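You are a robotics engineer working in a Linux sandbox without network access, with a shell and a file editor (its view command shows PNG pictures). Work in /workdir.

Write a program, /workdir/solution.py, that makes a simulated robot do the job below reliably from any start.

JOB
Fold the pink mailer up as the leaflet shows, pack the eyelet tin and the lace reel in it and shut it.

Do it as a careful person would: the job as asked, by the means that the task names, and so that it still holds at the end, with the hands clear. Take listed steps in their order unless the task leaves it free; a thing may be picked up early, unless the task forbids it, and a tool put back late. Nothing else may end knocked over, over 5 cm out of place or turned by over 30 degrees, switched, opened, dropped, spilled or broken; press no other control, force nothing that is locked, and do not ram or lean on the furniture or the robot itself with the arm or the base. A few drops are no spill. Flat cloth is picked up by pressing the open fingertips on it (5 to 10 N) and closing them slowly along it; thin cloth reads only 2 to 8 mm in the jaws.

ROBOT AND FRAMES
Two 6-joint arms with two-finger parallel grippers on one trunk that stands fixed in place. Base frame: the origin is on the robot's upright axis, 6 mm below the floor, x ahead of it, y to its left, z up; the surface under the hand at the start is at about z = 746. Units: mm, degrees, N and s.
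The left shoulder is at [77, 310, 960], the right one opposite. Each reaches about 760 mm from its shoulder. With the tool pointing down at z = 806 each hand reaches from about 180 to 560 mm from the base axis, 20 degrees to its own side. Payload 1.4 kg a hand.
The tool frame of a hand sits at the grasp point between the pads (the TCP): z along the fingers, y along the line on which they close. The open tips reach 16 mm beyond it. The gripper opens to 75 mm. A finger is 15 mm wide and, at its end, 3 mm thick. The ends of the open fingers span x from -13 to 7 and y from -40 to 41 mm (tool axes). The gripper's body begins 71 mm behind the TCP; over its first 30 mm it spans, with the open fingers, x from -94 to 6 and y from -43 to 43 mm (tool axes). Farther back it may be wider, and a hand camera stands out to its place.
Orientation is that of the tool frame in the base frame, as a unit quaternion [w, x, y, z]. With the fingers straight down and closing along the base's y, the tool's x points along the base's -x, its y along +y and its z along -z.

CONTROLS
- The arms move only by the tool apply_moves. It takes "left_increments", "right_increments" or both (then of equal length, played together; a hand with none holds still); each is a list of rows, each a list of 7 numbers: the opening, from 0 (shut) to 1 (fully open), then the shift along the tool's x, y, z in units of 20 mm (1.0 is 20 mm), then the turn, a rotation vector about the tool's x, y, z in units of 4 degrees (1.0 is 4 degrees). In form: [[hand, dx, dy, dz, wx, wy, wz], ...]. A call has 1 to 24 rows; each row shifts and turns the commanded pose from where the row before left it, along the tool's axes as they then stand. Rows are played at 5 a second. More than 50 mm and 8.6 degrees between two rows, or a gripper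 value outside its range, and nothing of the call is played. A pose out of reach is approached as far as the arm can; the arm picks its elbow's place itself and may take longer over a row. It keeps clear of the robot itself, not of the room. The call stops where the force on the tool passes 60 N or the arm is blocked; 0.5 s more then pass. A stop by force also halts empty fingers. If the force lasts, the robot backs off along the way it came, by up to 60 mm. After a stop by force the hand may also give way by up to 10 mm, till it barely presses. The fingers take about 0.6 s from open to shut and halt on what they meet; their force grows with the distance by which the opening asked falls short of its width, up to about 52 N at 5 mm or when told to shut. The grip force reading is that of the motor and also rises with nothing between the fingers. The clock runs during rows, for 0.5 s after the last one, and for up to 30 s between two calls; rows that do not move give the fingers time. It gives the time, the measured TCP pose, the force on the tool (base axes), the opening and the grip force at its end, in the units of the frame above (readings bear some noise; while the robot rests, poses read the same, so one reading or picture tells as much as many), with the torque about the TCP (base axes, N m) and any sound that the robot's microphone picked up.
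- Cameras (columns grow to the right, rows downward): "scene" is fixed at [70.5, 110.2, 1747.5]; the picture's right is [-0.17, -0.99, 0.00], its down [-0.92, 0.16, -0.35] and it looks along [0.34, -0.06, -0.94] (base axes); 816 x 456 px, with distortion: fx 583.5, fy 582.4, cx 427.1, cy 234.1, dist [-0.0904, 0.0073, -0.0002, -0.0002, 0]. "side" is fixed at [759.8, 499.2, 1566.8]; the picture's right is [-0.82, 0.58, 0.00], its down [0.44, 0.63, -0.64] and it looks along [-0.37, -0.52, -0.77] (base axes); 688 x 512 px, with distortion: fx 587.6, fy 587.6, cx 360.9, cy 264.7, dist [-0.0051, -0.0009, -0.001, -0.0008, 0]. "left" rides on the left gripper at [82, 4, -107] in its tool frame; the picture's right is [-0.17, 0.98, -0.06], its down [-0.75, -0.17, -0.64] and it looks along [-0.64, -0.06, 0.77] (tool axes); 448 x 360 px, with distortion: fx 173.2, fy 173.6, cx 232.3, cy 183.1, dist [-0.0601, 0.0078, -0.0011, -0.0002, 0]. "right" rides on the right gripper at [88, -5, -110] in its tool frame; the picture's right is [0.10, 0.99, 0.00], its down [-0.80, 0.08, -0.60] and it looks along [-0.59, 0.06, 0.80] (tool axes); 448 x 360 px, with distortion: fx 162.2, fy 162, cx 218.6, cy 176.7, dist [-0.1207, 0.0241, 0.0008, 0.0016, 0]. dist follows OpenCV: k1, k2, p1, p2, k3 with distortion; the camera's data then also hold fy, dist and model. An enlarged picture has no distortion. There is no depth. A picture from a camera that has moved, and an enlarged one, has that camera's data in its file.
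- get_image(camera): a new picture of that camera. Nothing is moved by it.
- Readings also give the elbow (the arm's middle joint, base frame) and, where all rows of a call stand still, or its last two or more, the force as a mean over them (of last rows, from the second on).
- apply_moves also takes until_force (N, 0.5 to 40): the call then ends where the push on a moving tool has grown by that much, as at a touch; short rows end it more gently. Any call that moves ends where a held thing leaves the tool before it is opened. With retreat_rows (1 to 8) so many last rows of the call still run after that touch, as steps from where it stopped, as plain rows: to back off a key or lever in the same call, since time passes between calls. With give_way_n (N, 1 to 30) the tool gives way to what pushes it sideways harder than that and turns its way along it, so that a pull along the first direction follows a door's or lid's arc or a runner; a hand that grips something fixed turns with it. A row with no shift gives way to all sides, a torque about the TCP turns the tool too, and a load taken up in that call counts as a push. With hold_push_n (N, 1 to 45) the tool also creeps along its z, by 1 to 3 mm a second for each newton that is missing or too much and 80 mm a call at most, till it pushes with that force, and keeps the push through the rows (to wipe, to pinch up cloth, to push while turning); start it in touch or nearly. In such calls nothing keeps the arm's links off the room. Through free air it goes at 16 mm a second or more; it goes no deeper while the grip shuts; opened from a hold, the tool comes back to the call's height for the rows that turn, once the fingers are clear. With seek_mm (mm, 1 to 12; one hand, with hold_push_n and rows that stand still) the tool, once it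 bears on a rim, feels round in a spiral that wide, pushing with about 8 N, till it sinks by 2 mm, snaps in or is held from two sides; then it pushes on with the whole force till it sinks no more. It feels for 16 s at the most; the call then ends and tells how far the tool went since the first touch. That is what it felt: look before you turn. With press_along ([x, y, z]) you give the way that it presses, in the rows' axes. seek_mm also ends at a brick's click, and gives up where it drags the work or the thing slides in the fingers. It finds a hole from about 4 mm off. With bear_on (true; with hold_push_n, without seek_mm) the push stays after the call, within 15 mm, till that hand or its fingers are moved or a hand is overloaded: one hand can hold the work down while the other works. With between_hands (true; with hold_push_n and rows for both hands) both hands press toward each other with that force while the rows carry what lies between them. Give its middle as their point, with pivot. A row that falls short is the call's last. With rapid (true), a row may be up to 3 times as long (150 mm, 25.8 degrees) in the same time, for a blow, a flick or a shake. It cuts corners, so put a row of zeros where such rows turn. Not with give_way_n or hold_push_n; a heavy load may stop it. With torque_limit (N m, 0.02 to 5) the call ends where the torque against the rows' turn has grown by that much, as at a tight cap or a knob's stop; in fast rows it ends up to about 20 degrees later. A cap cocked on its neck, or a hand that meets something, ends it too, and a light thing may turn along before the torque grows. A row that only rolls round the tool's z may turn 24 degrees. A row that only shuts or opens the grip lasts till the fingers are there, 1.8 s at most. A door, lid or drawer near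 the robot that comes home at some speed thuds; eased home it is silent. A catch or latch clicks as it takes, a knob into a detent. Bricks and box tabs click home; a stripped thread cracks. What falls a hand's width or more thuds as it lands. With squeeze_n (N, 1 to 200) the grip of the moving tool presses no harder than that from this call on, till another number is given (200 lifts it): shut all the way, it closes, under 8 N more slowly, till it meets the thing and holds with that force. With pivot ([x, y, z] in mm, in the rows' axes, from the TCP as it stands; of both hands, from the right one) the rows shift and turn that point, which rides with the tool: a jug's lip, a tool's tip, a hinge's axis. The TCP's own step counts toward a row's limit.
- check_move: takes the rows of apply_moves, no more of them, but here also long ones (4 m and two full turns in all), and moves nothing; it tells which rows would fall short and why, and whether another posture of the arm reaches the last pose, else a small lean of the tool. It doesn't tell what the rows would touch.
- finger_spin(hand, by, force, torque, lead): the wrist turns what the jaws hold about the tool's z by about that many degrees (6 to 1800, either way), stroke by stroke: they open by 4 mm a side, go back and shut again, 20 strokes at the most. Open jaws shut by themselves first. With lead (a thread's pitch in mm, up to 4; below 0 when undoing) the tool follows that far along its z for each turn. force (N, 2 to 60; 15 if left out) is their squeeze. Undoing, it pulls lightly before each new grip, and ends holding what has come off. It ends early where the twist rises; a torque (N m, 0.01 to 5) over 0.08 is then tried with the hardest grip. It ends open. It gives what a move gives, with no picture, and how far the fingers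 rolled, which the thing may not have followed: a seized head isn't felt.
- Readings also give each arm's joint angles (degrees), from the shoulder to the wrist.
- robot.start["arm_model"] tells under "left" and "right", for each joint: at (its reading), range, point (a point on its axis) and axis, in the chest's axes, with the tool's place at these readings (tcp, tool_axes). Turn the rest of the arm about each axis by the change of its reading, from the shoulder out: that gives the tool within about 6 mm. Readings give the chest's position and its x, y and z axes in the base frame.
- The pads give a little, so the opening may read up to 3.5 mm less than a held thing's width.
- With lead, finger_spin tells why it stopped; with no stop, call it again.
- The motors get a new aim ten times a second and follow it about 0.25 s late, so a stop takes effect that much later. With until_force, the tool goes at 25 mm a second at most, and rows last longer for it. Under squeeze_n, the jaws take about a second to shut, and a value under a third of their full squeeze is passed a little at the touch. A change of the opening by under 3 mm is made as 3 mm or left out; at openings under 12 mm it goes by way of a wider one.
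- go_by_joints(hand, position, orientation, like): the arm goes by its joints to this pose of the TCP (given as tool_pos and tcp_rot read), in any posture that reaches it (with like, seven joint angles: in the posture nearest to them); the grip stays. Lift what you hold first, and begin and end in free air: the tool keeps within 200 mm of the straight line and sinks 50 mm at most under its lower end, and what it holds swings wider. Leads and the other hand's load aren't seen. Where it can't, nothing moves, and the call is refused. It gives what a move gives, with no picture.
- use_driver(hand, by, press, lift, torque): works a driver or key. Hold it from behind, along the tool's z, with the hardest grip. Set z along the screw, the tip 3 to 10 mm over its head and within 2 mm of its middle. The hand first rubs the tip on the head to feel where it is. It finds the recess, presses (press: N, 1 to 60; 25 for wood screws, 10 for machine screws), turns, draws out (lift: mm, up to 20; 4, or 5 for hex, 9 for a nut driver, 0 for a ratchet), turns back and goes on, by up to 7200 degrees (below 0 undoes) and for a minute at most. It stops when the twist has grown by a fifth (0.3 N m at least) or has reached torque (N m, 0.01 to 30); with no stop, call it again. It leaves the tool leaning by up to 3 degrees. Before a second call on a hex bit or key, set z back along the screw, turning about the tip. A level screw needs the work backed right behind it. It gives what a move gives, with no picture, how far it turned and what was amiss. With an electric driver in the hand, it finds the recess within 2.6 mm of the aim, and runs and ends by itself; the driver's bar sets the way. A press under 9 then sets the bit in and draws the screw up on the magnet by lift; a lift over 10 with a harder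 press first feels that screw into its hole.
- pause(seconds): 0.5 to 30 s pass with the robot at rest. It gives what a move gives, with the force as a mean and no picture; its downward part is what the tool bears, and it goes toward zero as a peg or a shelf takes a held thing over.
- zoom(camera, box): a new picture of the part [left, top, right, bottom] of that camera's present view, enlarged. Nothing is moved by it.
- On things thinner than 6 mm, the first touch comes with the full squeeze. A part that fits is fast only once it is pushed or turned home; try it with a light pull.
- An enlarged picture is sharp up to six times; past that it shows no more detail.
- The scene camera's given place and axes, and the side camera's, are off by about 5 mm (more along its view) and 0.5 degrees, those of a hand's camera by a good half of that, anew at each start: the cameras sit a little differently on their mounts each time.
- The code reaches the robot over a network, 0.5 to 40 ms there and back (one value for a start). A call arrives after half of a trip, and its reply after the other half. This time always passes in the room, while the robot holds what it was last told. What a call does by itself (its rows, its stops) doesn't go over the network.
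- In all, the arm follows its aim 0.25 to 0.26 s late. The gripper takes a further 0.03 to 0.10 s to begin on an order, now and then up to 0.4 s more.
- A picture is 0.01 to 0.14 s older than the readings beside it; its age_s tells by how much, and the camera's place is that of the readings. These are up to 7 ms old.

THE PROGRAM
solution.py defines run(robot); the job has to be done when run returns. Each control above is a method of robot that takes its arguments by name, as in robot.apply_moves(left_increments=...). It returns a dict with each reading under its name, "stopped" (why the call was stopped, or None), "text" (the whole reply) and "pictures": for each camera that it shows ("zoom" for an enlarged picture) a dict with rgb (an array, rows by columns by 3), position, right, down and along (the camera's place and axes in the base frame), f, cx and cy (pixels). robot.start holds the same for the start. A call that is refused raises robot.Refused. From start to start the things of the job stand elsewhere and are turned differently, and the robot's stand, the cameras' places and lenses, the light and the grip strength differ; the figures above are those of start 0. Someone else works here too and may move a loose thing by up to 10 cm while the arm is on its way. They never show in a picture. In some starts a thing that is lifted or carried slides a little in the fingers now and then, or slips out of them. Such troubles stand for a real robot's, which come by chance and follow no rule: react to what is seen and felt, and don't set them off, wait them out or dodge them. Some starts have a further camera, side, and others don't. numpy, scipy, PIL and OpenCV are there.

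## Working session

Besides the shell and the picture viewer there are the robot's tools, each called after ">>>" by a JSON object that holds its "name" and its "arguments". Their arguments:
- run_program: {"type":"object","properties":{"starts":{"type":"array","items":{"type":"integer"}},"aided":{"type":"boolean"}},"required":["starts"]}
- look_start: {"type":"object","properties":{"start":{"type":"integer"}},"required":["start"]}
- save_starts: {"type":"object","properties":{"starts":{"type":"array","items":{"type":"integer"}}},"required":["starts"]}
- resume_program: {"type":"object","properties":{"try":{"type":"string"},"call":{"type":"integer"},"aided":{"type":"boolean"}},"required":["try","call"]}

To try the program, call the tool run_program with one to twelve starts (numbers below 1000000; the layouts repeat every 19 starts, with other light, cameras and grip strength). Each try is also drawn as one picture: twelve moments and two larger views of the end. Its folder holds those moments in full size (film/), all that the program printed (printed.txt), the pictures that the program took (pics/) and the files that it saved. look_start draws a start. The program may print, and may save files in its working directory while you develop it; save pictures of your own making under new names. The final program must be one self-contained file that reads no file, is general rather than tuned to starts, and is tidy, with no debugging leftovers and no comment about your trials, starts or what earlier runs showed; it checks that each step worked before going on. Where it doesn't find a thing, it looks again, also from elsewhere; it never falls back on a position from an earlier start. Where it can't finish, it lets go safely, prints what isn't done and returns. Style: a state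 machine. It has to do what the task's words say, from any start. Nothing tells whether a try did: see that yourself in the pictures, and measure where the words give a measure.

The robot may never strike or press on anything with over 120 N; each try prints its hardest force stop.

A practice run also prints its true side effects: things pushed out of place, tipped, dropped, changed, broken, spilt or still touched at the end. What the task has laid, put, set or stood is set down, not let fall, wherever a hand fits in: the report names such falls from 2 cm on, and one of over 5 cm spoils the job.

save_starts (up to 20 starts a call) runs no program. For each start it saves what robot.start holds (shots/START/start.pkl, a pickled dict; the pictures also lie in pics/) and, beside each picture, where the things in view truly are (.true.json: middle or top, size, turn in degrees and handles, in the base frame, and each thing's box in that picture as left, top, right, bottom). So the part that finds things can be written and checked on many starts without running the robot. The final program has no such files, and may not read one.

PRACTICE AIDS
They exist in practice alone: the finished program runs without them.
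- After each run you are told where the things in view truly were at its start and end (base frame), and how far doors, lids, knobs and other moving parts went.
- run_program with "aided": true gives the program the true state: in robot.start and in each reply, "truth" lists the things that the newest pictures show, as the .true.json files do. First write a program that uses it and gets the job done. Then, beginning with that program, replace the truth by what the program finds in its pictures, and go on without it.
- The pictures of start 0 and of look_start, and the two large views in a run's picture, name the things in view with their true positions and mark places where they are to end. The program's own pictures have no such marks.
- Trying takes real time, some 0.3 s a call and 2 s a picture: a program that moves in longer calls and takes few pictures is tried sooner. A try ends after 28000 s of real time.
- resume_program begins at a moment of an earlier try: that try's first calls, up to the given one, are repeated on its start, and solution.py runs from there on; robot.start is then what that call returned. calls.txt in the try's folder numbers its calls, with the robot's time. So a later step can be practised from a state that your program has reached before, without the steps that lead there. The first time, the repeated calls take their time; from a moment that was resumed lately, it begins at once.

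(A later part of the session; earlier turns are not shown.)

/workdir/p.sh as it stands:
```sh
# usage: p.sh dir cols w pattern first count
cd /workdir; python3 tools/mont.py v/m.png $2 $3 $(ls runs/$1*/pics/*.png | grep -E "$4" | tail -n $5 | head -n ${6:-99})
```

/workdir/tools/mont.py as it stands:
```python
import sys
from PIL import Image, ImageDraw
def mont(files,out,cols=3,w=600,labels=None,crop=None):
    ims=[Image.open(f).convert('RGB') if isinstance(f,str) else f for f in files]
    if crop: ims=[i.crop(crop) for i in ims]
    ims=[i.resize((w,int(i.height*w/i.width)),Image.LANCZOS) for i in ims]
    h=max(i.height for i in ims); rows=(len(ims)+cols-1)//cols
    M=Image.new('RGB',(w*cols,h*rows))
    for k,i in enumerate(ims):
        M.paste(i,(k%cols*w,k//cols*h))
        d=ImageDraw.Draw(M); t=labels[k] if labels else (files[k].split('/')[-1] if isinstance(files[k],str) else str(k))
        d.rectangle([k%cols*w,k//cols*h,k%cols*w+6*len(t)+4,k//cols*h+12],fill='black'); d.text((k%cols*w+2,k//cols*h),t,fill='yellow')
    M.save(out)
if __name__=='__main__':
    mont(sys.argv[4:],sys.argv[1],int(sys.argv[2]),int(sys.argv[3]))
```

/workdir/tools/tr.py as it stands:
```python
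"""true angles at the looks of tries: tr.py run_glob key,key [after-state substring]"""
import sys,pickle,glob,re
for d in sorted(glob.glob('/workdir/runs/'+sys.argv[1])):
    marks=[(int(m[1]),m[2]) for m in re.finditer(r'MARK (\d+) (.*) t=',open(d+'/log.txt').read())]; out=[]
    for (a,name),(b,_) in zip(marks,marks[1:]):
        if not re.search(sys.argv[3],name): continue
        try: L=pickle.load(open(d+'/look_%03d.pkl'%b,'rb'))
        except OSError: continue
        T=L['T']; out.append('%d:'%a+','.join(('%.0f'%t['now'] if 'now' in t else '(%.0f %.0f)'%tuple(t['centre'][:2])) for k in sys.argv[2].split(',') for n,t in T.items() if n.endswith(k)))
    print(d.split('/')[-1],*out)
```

View /workdir/v/m.png

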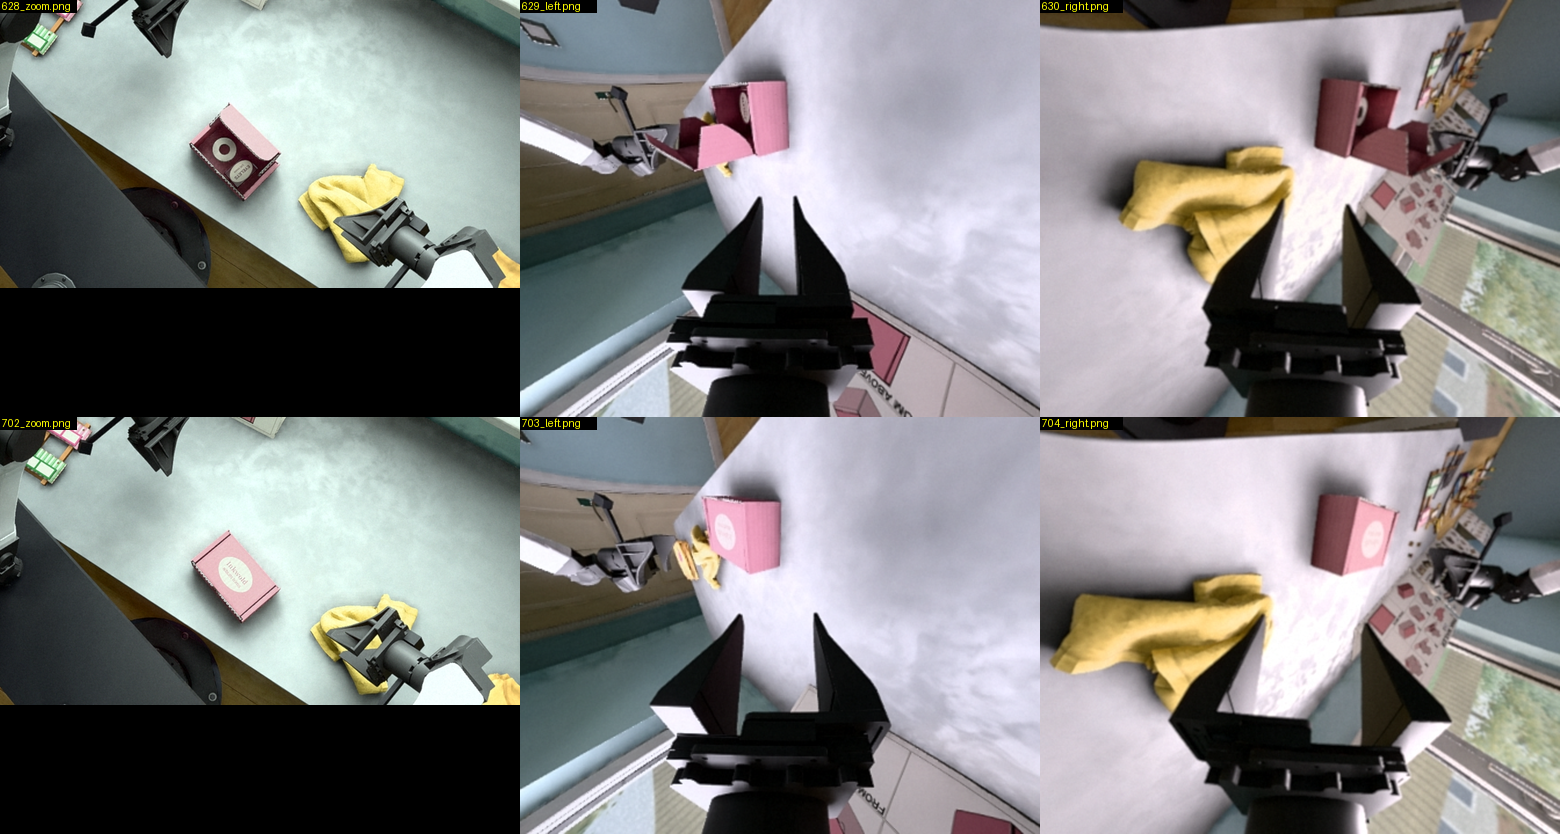

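>>> {"name": "resume_program", "arguments": {"try": "105_start23", "call": 459, "aided": true}}

```text
start 23: the program ran to its end; ended at 1026 s after 78 calls; force stops 0; side effects: none; picture: runs/106_start23/film.png
truly, at the start (base frame, mm): pink mailer middle [436.0, -11.0, 743.0], turned -81.0 degrees; eyelet tin middle [687.0, 296.0, 750.0], turned -120.0 degrees; pink mailer inside top [440.0, -11.0, 745.0], turned -81.0 degrees; lace reel middle [616.0, -177.0, 751.0], turned -180.0 degrees; spacer strip middle [440.0, 521.0, 754.0], turned -3.0 degrees; spacer strip middle [443.0, 569.0, 754.0], turned -3.0 degrees; board rest middle [422.0, 603.0, 747.0], turned 20.0 degrees; yellow baby t-shirt middle [452.0, -408.0, 763.0], its own corners (two of the hem, then the upper outer ends) [[387.0, -483.0, 743.0], [438.0, -472.0, 763.0], [541.0, -493.0, 745.0], [421.0, -313.0, 743.0]], the middle of its top edge [537.0, -442.0, 750.0], 26% lying open; spacer strip middle [437.0, 474.0, 744.0], turned -3.0 degrees; spacer strip middle [446.0, 617.0, 753.0], turned -4.0 degrees; spacer strip middle [448.0, 665.0, 751.0], turned -4.0 degrees; book page middle [461.0, 335.0, 755.0], turned -114.0 degrees; book back board middle [587.0, 561.0, 765.0], turned -93.0 degrees; board rest middle [502.0, 316.0, 746.0], turned -114.0 degrees; thumb nut middle [582.0, 389.0, 748.0], turned 45.0 degrees; book page middle [543.0, 298.0, 755.0], turned -114.0 degrees
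truly, at the end (base frame, mm): pink mailer middle [354.0, -21.0, 743.0], turned -89.0 degrees; eyelet tin middle [352.0, 14.0, 753.0], turned -178.0 degrees; pink mailer inside top [358.0, -21.0, 745.0], turned -89.0 degrees; lace reel middle [356.0, -50.0, 754.0], turned 172.0 degrees; book page middle [461.0, 335.0, 755.0], turned -114.0 degrees; pink mailer right lid wing middle [368.0, -88.0, 842.0], turned to 90.5 degrees (shut 90.0, open 0.0); board rest middle [502.0, 316.0, 746.0], turned -114.0 degrees; pink mailer right wall top middle [355.0, -96.0, 805.0], turned to 80.8 degrees (shut 90.0, open 0.0); book page middle [543.0, 298.0, 755.0], turned -114.0 degrees; pink mailer left lid wing middle [367.0, 47.0, 842.0], turned to 88.5 degrees (shut 90.0, open 0.0); pink mailer right back ear middle [382.0, -96.0, 772.0], turned to 89.4 degrees (shut 90.0, open 0.0); yellow baby t-shirt middle [452.0, -408.0, 763.0], its own corners (two of the hem, then the upper outer ends) [[387.0, -483.0, 743.0], [438.0, -472.0, 763.0], [541.0, -493.0, 745.0], [421.0, -313.0, 743.0]], the middle of its top edge [537.0, -442.0, 750.0], 26% lying open; pink mailer right outer wall middle [355.0, -100.0, 774.0], turned to 89.6 degrees (shut 90.0, open 0.0); pink mailer left wall top middle [354.0, 54.0, 804.0], turned to 87.6 degrees (shut 90.0, open 0.0); pink mailer right inner wall middle [355.0, -93.0, 776.0], turned to 98.5 degrees (shut 90.0, open 0.0); pink mailer left back ear middle [381.0, 54.0, 772.0], turned to 90.0 degrees (shut 90.0, open 0.0)
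truly, parts that move: pink mailer left inner wall turns from 90 (shut) to 0 (open) degrees: -0 at the start, -0 to 108.7 on the way, 91.6 at the end; pink mailer right inner wall turns from 90 (shut) to 0 (open) degrees: -0 at the start, -0 to 110 on the way, 98.5 at the end; pink mailer left wall top turns from 90 (shut) to 0 (open) degrees: -0 at the start, -0 to 93.7 on the way, 87.6 at the end; pink mailer left outer wall turns from 90 (shut) to 0 (open) degrees: -0 at the start, -0 to 90.9 on the way, 89.6 at the end; pink mailer left back ear turns from 90 (shut) to 0 (open) degrees: 0 at the start, 0 to 172 on the way, 90 at the end; pink mailer left front ear turns from 90 (shut) to 0 (open) degrees: -0 at the start, -15.7 to 172 on the way, 90 at the end; pink mailer left lid wing turns from 90 (shut) to 0 (open) degrees: 0 at the start, -1.1 to 170.7 on the way, 88.5 at the end; pink mailer back wall turns from 90 (shut) to 0 (open) degrees: -0 at the start, -0 to 91.3 on the way, 91.3 at the end
```

>>> {"name": "resume_program", "arguments": {"try": "105_start27", "call": 574, "aided": true}}

```text
start 27: the program ran to its end; ended at 1243 s after 74 calls; force stops 0; side effects: none; picture: runs/107_start27/film.png
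truly, at the start (base frame, mm): pink mailer middle [369.0, 134.0, 740.0], turned -69.0 degrees; eyelet tin middle [570.0, 6.0, 746.0], turned -132.0 degrees; pink mailer inside top [373.0, 136.0, 741.0], turned -69.0 degrees; lace reel middle [415.0, 370.0, 747.0], turned 105.0 degrees; pink mailer left wall top middle [319.0, 268.0, 740.0], turned to -0.0 degrees (shut 90.0, open 0.0); pink mailer left outer wall middle [331.0, 236.0, 740.0], turned to -0.0 degrees (shut 90.0, open 0.0); pink mailer left inner wall middle [307.0, 299.0, 740.0], turned to -0.0 degrees (shut 90.0, open 0.0); pink mailer left back ear middle [408.0, 252.0, 740.0], turned to 0.0 degrees (shut 90.0, open 0.0); yellow baby t-shirt middle [484.0, -269.0, 760.0], its own corners (two of the hem, then the upper outer ends) [[443.0, -360.0, 740.0], [488.0, -335.0, 760.0], [593.0, -325.0, 741.0], [426.0, -188.0, 739.0]], the middle of its top edge [575.0, -278.0, 747.0], 26% lying open; pink mailer left front ear middle [262.0, 197.0, 740.0], turned to -0.0 degrees (shut 90.0, open 0.0); pink mailer left lid wing middle [485.0, 273.0, 740.0], turned to 0.0 degrees (shut 90.0, open 0.0); pink mailer back wall middle [444.0, 162.0, 740.0], turned to -0.0 degrees (shut 90.0, open 0.0); pink mailer front wall middle [295.0, 106.0, 740.0], turned to 0.0 degrees (shut 90.0, open 0.0); pink mailer lid middle [516.0, 190.0, 740.0], turned to -0.0 degrees (shut 90.0, open 0.0); thumb nut middle [430.0, 479.0, 744.0], turned 132.0 degrees; book page middle [341.0, 503.0, 751.0], turned -77.0 degrees
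truly, at the end (base frame, mm): pink mailer middle [461.0, 48.0, 740.0], turned -93.0 degrees; eyelet tin middle [444.0, 11.0, 749.0], turned 176.0 degrees; pink mailer inside top [465.0, 48.0, 741.0], turned -93.0 degrees; lace reel middle [455.0, 74.0, 750.0], turned 90.0 degrees; yellow baby t-shirt middle [481.0, -270.0, 759.0], its own corners (two of the hem, then the upper outer ends) [[443.0, -361.0, 740.0], [488.0, -335.0, 758.0], [593.0, -323.0, 741.0], [425.0, -189.0, 739.0]], the middle of its top edge [574.0, -277.0, 746.0], 27% lying open; pink mailer left wall top middle [465.0, 123.0, 801.0], turned to 94.9 degrees (shut 90.0, open 0.0); pink mailer left lid wing middle [489.0, 113.0, 847.0], turned to 90.5 degrees (shut 90.0, open 0.0); pink mailer left front ear middle [437.0, 124.0, 769.0], turned to 89.6 degrees (shut 90.0, open 0.0); pink mailer left outer wall middle [465.0, 126.0, 771.0], turned to 89.6 degrees (shut 90.0, open 0.0); pink mailer left inner wall middle [464.0, 119.0, 771.0], turned to 84.4 degrees (shut 90.0, open 0.0); pink mailer left back ear middle [492.0, 121.0, 769.0], turned to 89.8 degrees (shut 90.0, open 0.0); pink mailer right wall top middle [458.0, -27.0, 801.0], turned to 88.2 degrees (shut 90.0, open 0.0); pink mailer right lid wing middle [482.0, -21.0, 847.0], turned to 87.2 degrees (shut 90.0, open 0.0); pink mailer right outer wall middle [457.0, -31.0, 771.0], turned to 89.6 degrees (shut 90.0, open 0.0); pink mailer right front ear middle [430.0, -26.0, 769.0], turned to 90.0 degrees (shut 90.0, open 0.0); pink mailer right inner wall middle [458.0, -23.0, 771.0], turned to 91.1 degrees (shut 90.0, open 0.0)
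truly, parts that move: pink mailer left wall top turns from 90 (shut) to 0 (open) degrees: -0 at the start, -0 to 96.9 on the way, 94.9 at the end; pink mailer left outer wall turns from 90 (shut) to 0 (open) degrees: -0 at the start, -0 to 91.4 on the way, 89.6 at the end; pink mailer left inner wall turns from 90 (shut) to 0 (open) degrees: -0 at the start, -0 to 108.1 on the way, 84.4 at the end; pink mailer left back ear turns from 90 (shut) to 0 (open) degrees: 0 at the start, 0 to 172 on the way, 89.8 at the end; pink mailer left front ear turns from 90 (shut) to 0 (open) degrees: -0 at the start, -20.1 to 172 on the way, 89.6 at the end; pink mailer left lid wing turns from 90 (shut) to 0 (open) degrees: 0 at the start, 0 to 172 on the way, 90.5 at the end; pink mailer back wall turns from 90 (shut) to 0 (open) degrees: -0 at the start, -0 to 91.1 on the way, 90.7 at the end; pink mailer front wall turns from 90 (shut) to 0 (open) degrees: 0 at the start, 0 to 143.6 on the way, 89.4 at the end
```

>>> {"name": "resume_program", "arguments": {"try": "105_start56", "call": 385, "aided": true}}

```text
start 56: the program ran to its end; ended at 847 s after 49 calls; force stops 0; side effects: none; picture: runs/108_start56/film.png
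truly, at the start (base frame, mm): pink mailer middle [304.0, 71.0, 734.0], turned -125.0 degrees; eyelet tin middle [524.0, 195.0, 742.0], turned -126.0 degrees; pink mailer inside top [307.0, 69.0, 736.0], turned -125.0 degrees; lace reel middle [372.0, -297.0, 742.0], turned 16.0 degrees; pink mailer left front ear middle [295.0, 195.0, 734.0], turned to -0.0 degrees (shut 90.0, open 0.0); pink mailer right wall top middle [221.0, -45.0, 734.0], turned to -0.0 degrees (shut 90.0, open 0.0); pink mailer right back ear middle [312.0, -52.0, 734.0], turned to 0.0 degrees (shut 90.0, open 0.0); pink mailer right inner wall middle [202.0, -72.0, 734.0], turned to -0.0 degrees (shut 90.0, open 0.0); pink mailer right outer wall middle [241.0, -18.0, 734.0], turned to -0.0 degrees (shut 90.0, open 0.0); pink mailer left outer wall middle [366.0, 161.0, 734.0], turned to -0.0 degrees (shut 90.0, open 0.0); pink mailer front wall middle [239.0, 117.0, 734.0], turned to 0.0 degrees (shut 90.0, open 0.0); pink mailer left wall top middle [386.0, 188.0, 734.0], turned to -0.0 degrees (shut 90.0, open 0.0); pink mailer right lid wing middle [381.0, -92.0, 734.0], turned to 0.0 degrees (shut 90.0, open 0.0); pink mailer left inner wall middle [405.0, 215.0, 734.0], turned to -0.0 degrees (shut 90.0, open 0.0); pink mailer left back ear middle [423.0, 105.0, 734.0], turned to 0.0 degrees (shut 90.0, open 0.0); pink mailer right front ear middle [184.0, 38.0, 734.0], turned to -0.0 degrees (shut 90.0, open 0.0)
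truly, at the end (base frame, mm): pink mailer middle [396.0, -19.0, 734.0], turned -90.0 degrees; eyelet tin middle [524.0, 195.0, 742.0], turned -126.0 degrees; pink mailer inside top [400.0, -19.0, 736.0], turned -90.0 degrees; lace reel middle [510.0, -296.0, 742.0], turned 15.0 degrees; pink mailer right lid wing middle [451.0, -108.0, 842.0], turned to -1.2 degrees (shut 90.0, open 0.0); pink mailer left lid wing middle [450.0, 70.0, 842.0], turned to -1.2 degrees (shut 90.0, open 0.0); book page middle [388.0, 314.0, 747.0], turned -105.0 degrees; board rest middle [343.0, 326.0, 738.0], turned -105.0 degrees; pink mailer right wall top middle [396.0, -94.0, 796.0], turned to 77.6 degrees (shut 90.0, open 0.0); pink mailer left wall top middle [396.0, 56.0, 796.0], turned to 86.5 degrees (shut 90.0, open 0.0); pink mailer left outer wall middle [395.0, 59.0, 765.0], turned to 89.5 degrees (shut 90.0, open 0.0); pink mailer right outer wall middle [397.0, -98.0, 765.0], turned to 89.6 degrees (shut 90.0, open 0.0); pink mailer left back ear middle [424.0, 56.0, 764.0], turned to 89.4 degrees (shut 90.0, open 0.0); pink mailer right back ear middle [425.0, -94.0, 764.0], turned to 89.4 degrees (shut 90.0, open 0.0); thumb nut middle [544.0, 310.0, 739.0], turned 60.0 degrees; pink mailer right inner wall middle [396.0, -91.0, 767.0], turned to 101.5 degrees (shut 90.0, open 0.0)
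truly, parts that move: pink mailer left front ear turns from 90 (shut) to 0 (open) degrees: -0 at the start, -19.9 to 172 on the way, 89.4 at the end; pink mailer right wall top turns from 90 (shut) to 0 (open) degrees: -0 at the start, -0 to 95.8 on the way, 77.6 at the end; pink mailer right back ear turns from 90 (shut) to 0 (open) degrees: 0 at the start, 0 to 172 on the way, 89.4 at the end; pink mailer right inner wall turns from 90 (shut) to 0 (open) degrees: -0 at the start, -0 to 110.9 on the way, 101.5 at the end; pink mailer right outer wall turns from 90 (shut) to 0 (open) degrees: -0 at the start, -0 to 90.7 on the way, 89.6 at the end; pink mailer left outer wall turns from 90 (shut) to 0 (open) degrees: -0 at the start, -0 to 91.2 on the way, 89.5 at the end; pink mailer front wall turns from 90 (shut) to 0 (open) degrees: 0 at the start, 0 to 143.5 on the way, 87.6 at the end; pink mailer left wall top turns from 90 (shut) to 0 (open) degrees: -0 at the start, -0 to 93.7 on the way, 86.5 at the end
```

```bash
cd /workdir; for r in 106_start23 107_start27 108_start56; do cat runs/$r/log.txt | sed -E 's/ (lfe|lbe|rfe|rbe|lo|lt|li|front)=(8[4-9]|9[0-5])//g; s/ +==/ ==/' | ( [ $r = 108_start56 ] && cat || sed -E 's/ (ro|rt|ri|back)=[0-9]+//g' ) | cut -c1-220; done
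```

```text
MARK 459 shut the lid t=980
press_on l -11,74,61 off 2,4,1 F 0.0,0.0,-1.0 w54 | ==  463 [ 0. -0.  0.] -0  flap=48 lw=88 rw=91
press_on l -11,72,61 off 1,4,2 F 0.0,0.0,-1.0 w54 | ==  467 [ 0. -1.  0.] -0  flap=48 lw=88 rw=91
press_on l -11,72,61 off 0,5,-3 F -0.0,-1.0,-17.0 w54 | ==  471 [ 0. -1.  0.] -0  flap=48 lw=88 rw=91
tuck_fla r 27,12,194 off 1,0,-1 F 0.0,0.0,0.0 w40 | ==  475 [ 0. -1.  0.] -0  flap=48 lw=88 rw=91
lead l -11,72,61 off 0,6,-3 F -0.3,-0.0,-17.0 w54 | r -8,12,163 off 5,-2,-5 F 0.5,0.0,-3.3 w38 | ==  479 [ 0. -1.  0.] -0  lid=10 flap=71 lw=88 rw=91
lead l -11,72,61 off -1,5,-3 F -0.4,-0.0,-17.0 w54 | r -28,12,142 off 7,-2,-2 F 0.8,0.0,-2.8 w49 | ==  483 [ 0. -1.  0.] -0  lid=22 flap=80 lw=88 rw=91
lead l -11,72,61 off -0,6,-3 F -0.4,-0.0,-17.0 w54 | r -38,12,123 off -0,-1,-2 F 0.7,0.0,-2.6 w57 | ==  487 [ 0. -1.  0.] -0  lid=33 flap=84 lw=88 rw=91
lead l -11,72,61 off -0,6,-3 F -0.4,-0.0,-17.0 w54 | r -31,12,114 off -6,-2,-1 F 0.7,0.0,-2.5 w60 | ==  491 [ 0. -1.  0.] -0  lid=36 flap=92 lw=88 rw=91
lead l -11,72,61 off -0,6,-3 F -0.6,-0.0,-17.0 w54 | r -26,12,110 off -7,-2,-1 F 1.2,0.0,-2.4 w60 | ==  495 [ 0. -1.  0.] -0  lid=35 flap=99 lw=88 rw=91
lead l -11,72,61 off -1,5,-3 F -0.8,-0.0,-17.0 w54 | r -24,12,109 off -5,-2,-1 F 1.6,0.0,-2.3 w57 | ==  499 [ 0. -1.  0.] -0  lid=34 flap=106 lw=88 rw=91
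lead l -11,72,61 off -2,5,-3 F -0.9,-0.0,-17.0 w54 | r -19,12,106 off -6,-2,-1 F 1.9,0.0,-2.2 w54 | ==  503 [ 0. -1.  0.] -0  lid=34 flap=114 lw=88 rw=91
lead l -11,72,61 off -2,5,-3 F -0.9,-0.0,-17.0 w54 | r -27,12,96 off 10,-1,-2 F 1.7,0.0,-3.5 w46 | ==  507 [ 0. -1.  0.] -1  lid=28 flap=132 lw=88 rw=91
lead l -11,72,61 off -1,5,-3 F -0.6,-0.0,-17.0 w54 | r -31,12,87 off 10,-1,-0 F 1.2,0.0,-3.3 w46 | ==  511 [ 0. -1.  0.] -1  lid=33 flap=132 lw=88 rw=91
lead l -11,72,61 off -0,5,-3 F -0.4,-0.0,-17.0 w54 | r -33,12,79 off 12,-2,2 F 0.8,0.0,-3.2 w46 | ==  515 [ 0. -1.  0.] -1  lid=37 flap=132 lw=89 rw=91
lead l -11,72,61 off -0,5,-3 F -0.1,-0.0,-17.0 w54 | r -34,12,70 off 11,-1,3 F 0.3,0.0,-3.3 w46 | ==  519 [ 0. -1.  0.] -1  lid=43 flap=132 lw=89 rw=91
lead l -11,72,61 off -1,5,-3 F 0.1,0.0,-17.0 w54 | r -35,12,62 off 10,-1,4 F -0.1,-0.0,-3.5 w46 | ==  523 [ 0. -1.  0.] -1  lid=50 flap=132 lw=89 rw=91
shut_lid l -11,72,61 off 1,4,-1 F 0.0,0.0,-12.0 w54 | r 3,12,63 off 31,-3,13 F 0.0,0.0,-10.5 w73 | ==  527 [-1. -1.  0.] -1  lid=27 flap=109 lw=89 rw=91
shut_lid l -11,102,86 off 0,6,-1 F 0.0,0.0,0.0 w54 | ==  531 [-1. -1.  0.] -1  lid=27 flap=109 lw=89 rw=91
  see 537 (354,-22,1) lid=18 flap=75 TRUE
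  thing 537 reel 0.90 [ 509. -279.] -1 err [ 154. -229.]
  thing 537  tin 0.77 [650. 272.] 42 err [297. 257.]
MARK 537 end t=1026
MARK 574 press the right tab home t=1171
  see 583 (410,0,7) TRUE flap=45 lw=90
  thing 583 reel 0.79 [425. 378.] -4 err [ 20. 356.]
  thing 583  tin 0.51 [ 615. -220.] 11 err [ 212. -183.]
MARK 583 press the right tab home t=1185
press the right tab home: the right fingers slipped off the side wall
TROUBLE 23.8 24.4 [('press_tab_home', 'press_on_side_wall(job, arm, 32 if job.failures else 24)'), ('press_on_side_wall', "raise Trouble(f'the {arm.hand} fingers slipped off the side wall')")]
  see 594 (455,33,-3) rbe=101 TRUE flap=48 lw=90
MARK 594 shut the lid t=1208
press_on l -11,74,61 off -0,0,1 F 0.0,0.0,-1.0 w54 | ==  598 [ 2. -1.  0.] -1  flap=48 lw=90 rw=87
press_on l -11,74,61 off -3,-1,-3 F -0.0,-1.0,-17.0 w54 | ==  602 [ 2. -1.  0.] -1  flap=47 lw=90
tuck_fla r 27,12,194 off 0,-1,-1 F 0.0,0.0,0.0 w40 | ==  606 [ 2. -1.  0.] -1  flap=47 lw=90 rw=87
lead l -11,74,61 off -3,-0,-3 F -0.3,0.0,-17.0 w54 | r -8,12,163 off 17,-5,-5 F 0.5,0.0,-3.3 w41 | ==  610 [ 2. -1.  0.] -1  lid=6 flap=84 lw=90 rw=87
lead l -11,74,61 off -2,0,-3 F 0.2,0.0,-17.0 w54 | r -22,12,150 off 28,-4,4 F -0.4,-0.0,-3.1 w46 | ==  614 [ 2. -1.  0.] -1  lid=7 flap=93 lw=90 rw=87
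lead l -11,74,61 off -2,-0,-4 F 1.2,0.0,-17.0 w54 | r -22,12,150 off 15,-4,3 F -2.5,-0.0,-3.3 w46 | ==  618 [ 2. -1.  0.] -1  lid=6 flap=92 lw=89 rw=87
lead l -11,74,61 off -2,-0,-4 F 1.7,0.0,-17.0 w54 | r -28,12,142 off 18,-4,8 F -3.4,-0.0,-3.8 w49 | ==  622 [ 2. -1.  0.] -1  lid=6 flap=94 lw=89 rw=87
lead l -11,74,61 off -2,-0,-4 F 2.3,0.0,-17.0 w54 | r -34,12,135 off 19,-4,12 F -4.5,-0.0,-4.7 w53 | ==  626 [ 2. -1.  0.] -1  lid=6 flap=97 lw=89 rw=87
lead l -11,74,61 off -2,-0,-4 F 2.8,0.0,-17.0 w54 | r -38,12,126 off 19,-3,17 F -5.6,-0.0,-6.0 w57 | ==  630 [ 2. -1.  0.] -1  lid=6 flap=95 lw=89 rw=87
  TEXT 631 ['stopped in row 1 (right hand): the held thing left the tool; the commanded pose is now the measured one']
lead l -11,74,61 off -3,1,-4 F 3.5,0.0,-17.0 w54 | r -38,12,126 off 16,-2,15 F -7.0,-0.0,-7.2 w58 | ==  635 [-0.  1.  0.] -1  lid=5 flap=92 lw=92 rw=87
shut the lid: the card does not give way to the right finger
TROUBLE 54.0 57.7 [('tuck_flap', 'lead(job, arm, [straddle(arm, *step) for step in bend], [lid_axes(lid)'), ('lead', "raise Trouble(f'the card does not give way to the {arm.hand} finger')")]
let_go r 10,-39,253 off -7,1,-3 F 0.0,0.0,0.0 w74 | ==  639 [1. 1. 0.] -1  flap=56 lw=90 rw=87
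let_go l -13,144,151 off 1,-0,-7 F 0.0,0.0,0.0 w74 | ==  643 [13. 20.  0.] -1  flap=56 lw=90 rw=87
  see 648 (466,55,-3) lid=3 flap=66 lw=90 TRUE POSE [ 3. -2.  0.] -0 tilt 0
MARK 648 end t=1243
MARK 385 lock the right inner wall t=807
hold_fro l -51,40,41 off 2,2,1 F 0.0,0.0,0.0 w46 | ==  389 [-1.  2.  0.] 1  back=89 rfe=100 rbe=100
pinch l -52,40,41 off 1,3,-1 F 0.0,0.0,0.0 w3 | ==  393 [1. 2. 3.] 1 3 back=89 rfe=100 rbe=100
hold_fro l -52,40,41 off -0,4,-2 F 0.0,0.0,-8.0 w3 | ==  397 [1. 2. 3.] 1 3 back=89 rfe=100 rbe=100
roll_sid r -12,-26,62 off 17,-4,6 F -0.0,1.5,-2.0 w61 | ==  401 [ 6. 13.  0.] 4  rfe=100 rbe=100 ro=76 rt=89 ri=6
roll_sid r -12,-56,19 off 6,8,2 F 0.0,0.0,-0.6 w29 | ==  405 [1. 9. 1.] 2 1 back=88 ro=89 rt=88 ri=71
close_si r -12,-74,12 off 4,5,1 F 0.0,0.0,1.0 w10 | ==  409 [-1.  7.  1.] 1 1 back=88 ro=90 rt=71 ri=109
close_si r -12,-74,12 off 2,2,-2 F 0.0,0.0,1.0 w9 | ==  413 [-2.  4.  2.] -0 1 back=88 ro=90 rt=69 ri=111
draw_tab r -12,-74,12 off -7,1,-6 F 0.0,0.0,-16.0 w9 | ==  417 [-6.  3.  0.] -0  back=88 ro=90 rt=73 ri=107
draw_tab r -12,-74,12 off -8,1,-7 F 0.0,0.0,-20.0 w9 | ==  421 [-6.  3.  0.] -0  back=88 ro=90 rt=73 ri=107
draw_tab r -12,-74,12 off -7,1,-6 F 0.0,0.0,-20.0 w9 | ==  425 [-6.  3.  0.] -0  back=88 ro=90 rt=73 ri=107
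lock_sid r 20,-230,130 off 2,2,1 F 0.0,0.0,0.0 w74 | ==  429 [-6.  4.  1.] -0 1 back=88 rt=78 ri=102
  see 434 (404,-25,0) back=83 ro=90 rt=93 ri=92 TRUE lw=-1 rw=-1
  thing 434 reel 0.92 [ 520. -300.] 0 err [3. 1.]
  thing 434  tin 0.83 [534. 191.] 57
MARK 434 end t=847
```

```bash
cd /workdir && grep -l "^lead.*flap=1" runs/*/log.txt | tr '\n' ' '; for r in $(grep -l "^lead.*flap=1" runs/*/log.txt | tail -3 | head -2); do echo $r; grep -E "^(lead|shut_lid).*flap=(9|1[0-9])[0-9]" $r | sed -E 's/ (lfe|lbe|rfe|rbe|lo|lt|li|front|ro|rt|ri|back)=[0-9]+//g; s/ +==/ ==/; s/^lead l [^|]*\|//' | cut -c1-150; done; python3 tools/tr.py '100_*' 'left lid wing,right lid wing' 'fold the right wing';  python3 tools/tr.py '105_*' 'left lid wing,right lid wing' 'fold the right wing'; grep -n "wing" src/b_card.py
```

```text
runs/061_start0/log.txt runs/062_start0/log.txt runs/085_start15/log.txt runs/094_start9/log.txt runs/095_start3/log.txt runs/098_start9/log.txt runs/099_start3/log.txt runs/100_start114/log.txt runs/100_start20/log.txt runs/100_start24/log.txt runs/100_start25/log.txt runs/100_start32/log.txt runs/100_start33/log.txt runs/100_start35/log.txt runs/100_start36/log.txt runs/100_start47/log.txt runs/106_start23/log.txt runs/100_start36/log.txt
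 r -31,12,114 off -6,-5,-2 F 0.9,0.0,-2.3 w60 | ==  499 [-1. -0.  0.] 1  lid=35 flap=96 lw=98 rw=97
 r -26,12,110 off -5,-4,-2 F 1.4,0.0,-2.2 w58 | ==  501 [ 0. -0.  0.] 1  lid=34 flap=107 lw=98 rw=97
 r -21,12,107 off -4,-4,0 F 1.7,0.0,-2.0 w55 | ==  503 [ 0. -0.  0.] 1  lid=32 flap=115 lw=98 rw=97
 r -19,12,106 off -6,-4,0 F 1.9,0.0,-2.0 w55 | ==  505 [ 0. -0.  0.] 1  lid=33 flap=116 lw=98 rw=97
 r -27,12,96 off -1,-3,3 F 2.2,0.0,-3.7 w46 | ==  508 [-1. -0.  0.] 1  lid=40 flap=116 lw=98 rw=97
 r -31,12,87 off -2,-3,3 F 2.4,0.0,-3.7 w46 | ==  510 [-1. -0.  0.] 1  lid=47 flap=116 lw=98 rw=97
 r -33,12,79 off -2,-4,2 F 2.6,0.0,-3.6 w46 | ==  512 [-1. -0.  0.] 1  lid=54 flap=116 lw=98 rw=97
 r -34,12,70 off -2,-4,2 F 2.8,0.0,-3.5 w46 | ==  514 [-1. -0.  0.] 1  lid=60 flap=116 lw=98 rw=97
 r -35,12,62 off -0,-4,1 F 3.0,0.0,-3.4 w47 | ==  516 [-1. -0.  0.] 1  lid=69 flap=116 lw=98 rw=97
runs/100_start47/log.txt
 r -29,12,112 off -6,-2,3 F 0.5,0.0,-4.2 w59 | ==  476 [3. 0. 0.] -1  lid=36 flap=90 lw=98 rw=97
 r -24,12,109 off -8,-3,3 F 0.7,0.0,-4.4 w56 | ==  478 [3. 0. 0.] -1  lid=36 flap=96 lw=98 rw=97
 r -21,12,107 off -7,-2,3 F 1.0,0.0,-4.6 w56 | ==  480 [3. 0. 0.] -1  lid=36 flap=102 lw=98 rw=97
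 r -19,12,106 off -6,-3,-0 F 1.3,0.0,-4.8 w53 | ==  482 [3. 0. 0.] -1  lid=36 flap=111 lw=98 rw=97
 r -27,12,96 off 5,-3,1 F 2.2,0.0,-3.7 w47 | ==  484 [3. 0. 0.] -1  lid=39 flap=121 lw=95 rw=93
 r -31,12,87 off 6,-3,2 F 1.9,0.0,-3.6 w44 | ==  486 [3. 0. 0.] -1  lid=44 flap=125 lw=96 rw=93
 r -33,12,79 off 6,-2,3 F 1.6,0.0,-3.6 w44 | ==  488 [3. 0. 0.] -1  lid=49 flap=125 lw=96 rw=93
 r -34,12,70 off 5,-3,4 F 1.3,0.0,-3.7 w44 | ==  490 [3. 0. 0.] -1  lid=55 flap=125 lw=96 rw=93
 r -35,12,62 off 4,-3,4 F 1.1,0.0,-3.9 w44 | ==  492 [2. 0. 0.] -1  lid=61 flap=125 lw=96 rw=93
100_start114 341:100,98
100_start20 400:96,98
100_start24 452:98,99
100_start25 414:99,100
100_start26
100_start31
100_start32 449:99,99
100_start33 396:96,98
100_start35 425:96,100
100_start36 451:98,97
100_start37
100_start47 414:98,97
105_start21 430:91,90
105_start22
105_start23 426:88,91
105_start27 533:90,91
105_start29 481:93,92
105_start30 428:92,92
105_start34 443:91,92
105_start43 419:91,93
105_start44 425:90,90
105_start45 419:90,90
105_start50 378:90,90
105_start56
26:        wing = [(112, 67), (113.5, 76), (121, 92), (134, 106), (153, 119.5), (181.5, 119.5), (198.5, 67)]
30:            ('wing', 'lid', 67, wing),
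55:    following = np.roll(outline, -1, 0)
56:    sense = np.sign(np.cross(outline, following)[:, 2].sum())
57:    for a, b in zip(outline, following):
```

```bash
cd /workdir && for r in runs/100_start{114,20,24,25,32,33,35}/log.txt; do grep -E "^(lead).*flap=(9|1[0-9])[0-9]" $r | grep -E "r -(19,12,106|27,12,96|35,12,62)" | sed -E 's/ (lfe|lbe|rfe|rbe|lo|lt|li|front|ro|rt|ri|back|lw|rw)=[0-9]+//g; s/ +==/ ==/; s/^lead l [^|]*\|//' | cut -c1-150; echo; done
```

```text
 r -19,12,106 off -4,-3,1 F 1.1,0.0,-2.9 w54 | ==  400 [ 2. -1.  0.] -0  lid=30 flap=115
 r -27,12,96 off 2,-3,3 F 2.2,0.0,-3.7 w46 | ==  403 [ 2. -1.  0.] -0  lid=40 flap=116
 r -35,12,62 off 4,-2,-3 F 3.0,0.0,-3.0 w46 | ==  411 [9. 0. 0.] 3  lid=72 flap=112

 r -19,12,106 off -4,-4,1 F 1.6,0.0,-2.8 w54 | ==  451 [1. 1. 0.] 0  lid=27 flap=116
 r -27,12,96 off 2,-5,4 F 2.2,0.0,-3.7 w48 | ==  453 [1. 1. 0.] 0  lid=35 flap=116
 r -35,12,62 off 0,-5,3 F 3.1,0.0,-3.8 w47 | ==  461 [1. 1. 0.] 0  lid=61 flap=116

 r -19,12,106 off -6,-3,0 F 1.0,-0.0,-2.7 w54 | ==  507 [1. 1. 0.] 1  lid=33 flap=114
 r -27,12,96 off 1,-3,2 F 2.2,-0.0,-3.7 w47 | ==  509 [1. 1. 0.] 1  lid=39 flap=116
 r -35,12,62 off 0,-4,2 F 1.8,-0.0,-3.7 w47 | ==  517 [1. 1. 0.] 1  lid=65 flap=116

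 r -19,12,106 off -8,-1,0 F 1.3,0.0,-2.8 w52 | ==  477 [2. 1. 0.] 1  lid=38 flap=112
 r -27,12,96 off -1,-1,3 F 2.2,0.0,-3.7 w44 | ==  480 [2. 1. 0.] 1  lid=44 flap=115
 r -35,12,62 off 3,2,6 F 2.2,0.0,-3.4 w44 | ==  488 [5. 3. 0.] 2  lid=65 flap=116

 r -19,12,106 off -9,-2,0 F 1.1,-0.0,-3.3 w53 | ==  504 [-1. -0.  0.] -1  lid=34 flap=112
 r -27,12,96 off -2,-2,2 F 2.2,-0.0,-3.7 w47 | ==  506 [-1. -0.  0.] -1  lid=40 flap=116
 r -35,12,62 off -2,-2,3 F 2.4,-0.0,-3.8 w46 | ==  514 [-1. -0.  0.] -1  lid=64 flap=115

 r -19,12,106 off -8,-1,0 F 1.1,-0.0,-2.6 w54 | ==  460 [-1. -0.  0.] -0  lid=33 flap=113
 r -27,12,96 off -1,0,3 F 2.2,-0.0,-3.7 w47 | ==  462 [-1. -0.  0.] -0  lid=39 flap=116
 r -35,12,62 off -1,-1,3 F 2.6,-0.0,-3.7 w47 | ==  470 [-1. -0.  0.] -0  lid=64 flap=116

 r -19,12,106 off -6,-2,-1 F 2.4,-0.0,-1.7 w54 | ==  477 [-1. -2.  0.] 1  lid=36 flap=116
 r -19,12,106 off -5,-2,-0 F 2.9,-0.0,-1.6 w54 | ==  479 [-1. -2.  0.] 1  lid=36 flap=116
 r -19,12,106 off -5,-2,-0 F 3.3,-0.0,-1.6 w54 | ==  481 [-1. -2.  0.] 1  lid=36 flap=116
 r -19,12,106 off -4,-3,-0 F 3.7,-0.0,-1.6 w54 | ==  483 [-1. -2.  0.] 1  lid=36 flap=116
 r -19,12,106 off -4,-3,0 F 4.1,-0.0,-1.5 w54 | ==  485 [-1. -2.  0.] 1  lid=36 flap=116
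 r -27,12,96 off -2,-4,1 F 2.2,-0.0,-3.7 w46 | ==  488 [ 0. -2.  0.] 1  lid=43 flap=116
 r -35,12,62 off 9,-8,-2 F 3.0,-0.0,-2.5 w46 | ==  494 [11. -3.  0.] 4  lid=70 flap=116
```

```bash
cd /workdir && grep -E "^(lock_sid|roll_sid).* -12,-?(26,62|56,19)" runs/*/log.txt | sed -E 's/runs.//; s/.log.txt:[a-z_]*//; s/ (lfe|lbe|rfe|rbe|front|lid|flap)=[0-9]+//g; s/ +==/ ==/; s/ F [-0-9.,]*//g' | cut -c1-170 | tail -32; sh p.sh 108 3 520 'left|right|zoom' 31 9
```

```text
093_start2 r -12,-26,62 off 2,3,1 w61 | ==  351 [4. 9. 2.] 3 2 lo=90 lt=82 li=97 ro=83 rt=92 ri=6
093_start2 r -12,-56,19 off 0,7,3 w27 | ==  353 [4. 8. 2.] 3 2 back=89 lo=90 lt=82 li=97 ro=89 rt=98 ri=62
093_start3 l -12,26,62 off 1,1,1 w62 | ==  253 [ 1. -2.  0.] 0  lo=87 lt=87 li=6
093_start3 l -12,56,19 off 3,-5,4 w26 | ==  255 [ 2. -3.  0.] 0  back=90 lo=89 lt=96 li=60
093_start3 r -12,-26,62 off 6,1,5 w61 | ==  291 [1. 4. 1.] 2 1 lo=90 lt=83 li=96 ro=82 rt=88 ri=6
093_start3 r -12,-56,19 off 2,5,5 w28 | ==  293 [1. 3. 2.] 1 1 back=88 lo=90 lt=83 li=96 ro=89 rt=98 ri=56
093_start4 l -12,26,62 off -1,2,-1 w63 | ==  312 [ 1. -0.  0.] 0  lo=90 lt=86 li=6
093_start4 l -12,56,19 off 1,-2,5 w26 | ==  314 [ 2. -0.  0.] -1  back=90 lo=89 lt=95 li=60
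093_start4 r -12,-26,62 off -1,-1,-1 w62 | ==  372 [2. 1. 2.] 0 2 lo=90 lt=88 li=92 ro=90 rt=86 ri=6
093_start4 r -12,-56,19 off 1,3,5 w25 | ==  374 [2. 1. 1.] 0 1 back=89 lo=90 lt=88 li=92 ro=90 rt=99 ri=57
093_start6 l -12,26,62 off -1,-4,-1 w63 | ==  302 [ 2. -2.  0.] 1  lo=90 lt=85 li=6
093_start6 l -12,56,19 off 1,-4,2 w25 | ==  304 [ 2. -3.  0.] 1  back=87 lo=89 lt=97 li=62
093_start6 r -12,-26,62 off 15,-5,5 w61 | ==  362 [ 5. 11.  0.] 4  lo=90 lt=88 li=91 ro=77 rt=90 ri=6
093_start6 r -12,-56,19 off 6,9,5 w28 | ==  364 [2. 9. 1.] 2 1 back=88 lo=90 lt=88 li=91 ro=89 rt=96 ri=58
093_start7 l -12,26,62 off 8,0,4 w62 | ==  295 [ 7. -6.  0.] -5  lo=82 lt=85 li=10
093_start7 l -12,56,19 off 6,-2,4 w27 | ==  297 [ 6. -4.  0.] -4  back=91 lo=89 lt=94 li=62
093_start7 r -12,-26,62 off 5,2,-1 w62 | ==  379 [2. 4. 1.] 2 1 lo=90 lt=88 li=92 ro=88 rt=90 ri=7
093_start7 r -12,-56,19 off 6,8,9 w26 | ==  381 [2. 4. 0.] 2 1 back=89 lo=90 lt=88 li=92 ro=90 rt=98 ri=55
093_start8 l -12,26,62 off -4,-2,-2 w62 | ==  303 [-1.  1.  1.] -0 1 back=84 lo=91 lt=87 li=6
093_start8 l -12,56,19 off -0,-3,2 w25 | ==  305 [-1. -1.  1.] -1  back=85 lo=90 lt=90 li=70
093_start8 r -12,-26,62 off -3,-2,-3 w62 | ==  341 [-2.  2.  2.] 0 2 lo=90 lt=82 li=98 ro=90 rt=89 ri=6
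093_start8 r -12,-56,19 off -2,5,5 w27 | ==  343 [-2.  2.  1.] 0 2 back=87 lo=90 lt=82 li=98 ro=90 rt=99 ri=56
093_start9 l -12,26,62 off 1,-0,2 w62 | ==  301 [ 0. -2.  0.] -1  back=89 lo=89 lt=85 li=6
093_start9 l -12,56,19 off 6,-5,8 w28 | ==  303 [ 3. -3.  0.] -3  back=89 lo=90 lt=98 li=53
093_start9 r -12,-26,62 off -1,1,1 w60 | ==  369 [4. 1. 2.] -0 2 lo=90 lt=86 li=93 ro=90 rt=86 ri=6
093_start9 r -12,-56,19 off 2,6,3 w28 | ==  371 [5. 1. 2.] -0 2 back=89 lo=90 lt=86 li=93 ro=90 rt=99 ri=55
102_start26 l -12,26,62 off 13,9,5 w61 | ==  496 [ 10. -10.   2.] -4 1 back=91 lo=72 lt=95 li=9
102_start26 l -12,56,19 off 34,-16,38 w36 | ==  504 [ 25. -15.   2.] -12 2 lo=83 lt=35 li=82
103_start26 l -12,26,62 off 16,10,5 w61 | r 30,-81,42 off 2,-6,0 w3 | ==  488 [10. -2.  3.] -5 2 back=84 lo=75 lt=92 li=11 ro=2
103_start26 l -12,56,19 off 26,-14,27 w41 | ==  492 [18. -5.  0.] -9  lo=92 lt=35 li=82
108_start56 r -12,-26,62 off 17,-4,6 w61 | ==  401 [ 6. 13.  0.] 4  lo=90 lt=86 li=93 ro=76 rt=89 ri=6
108_start56 r -12,-56,19 off 6,8,2 w29 | ==  405 [1. 9. 1.] 2 1 back=88 lo=90 lt=86 li=93 ro=89 rt=88 ri=71
```

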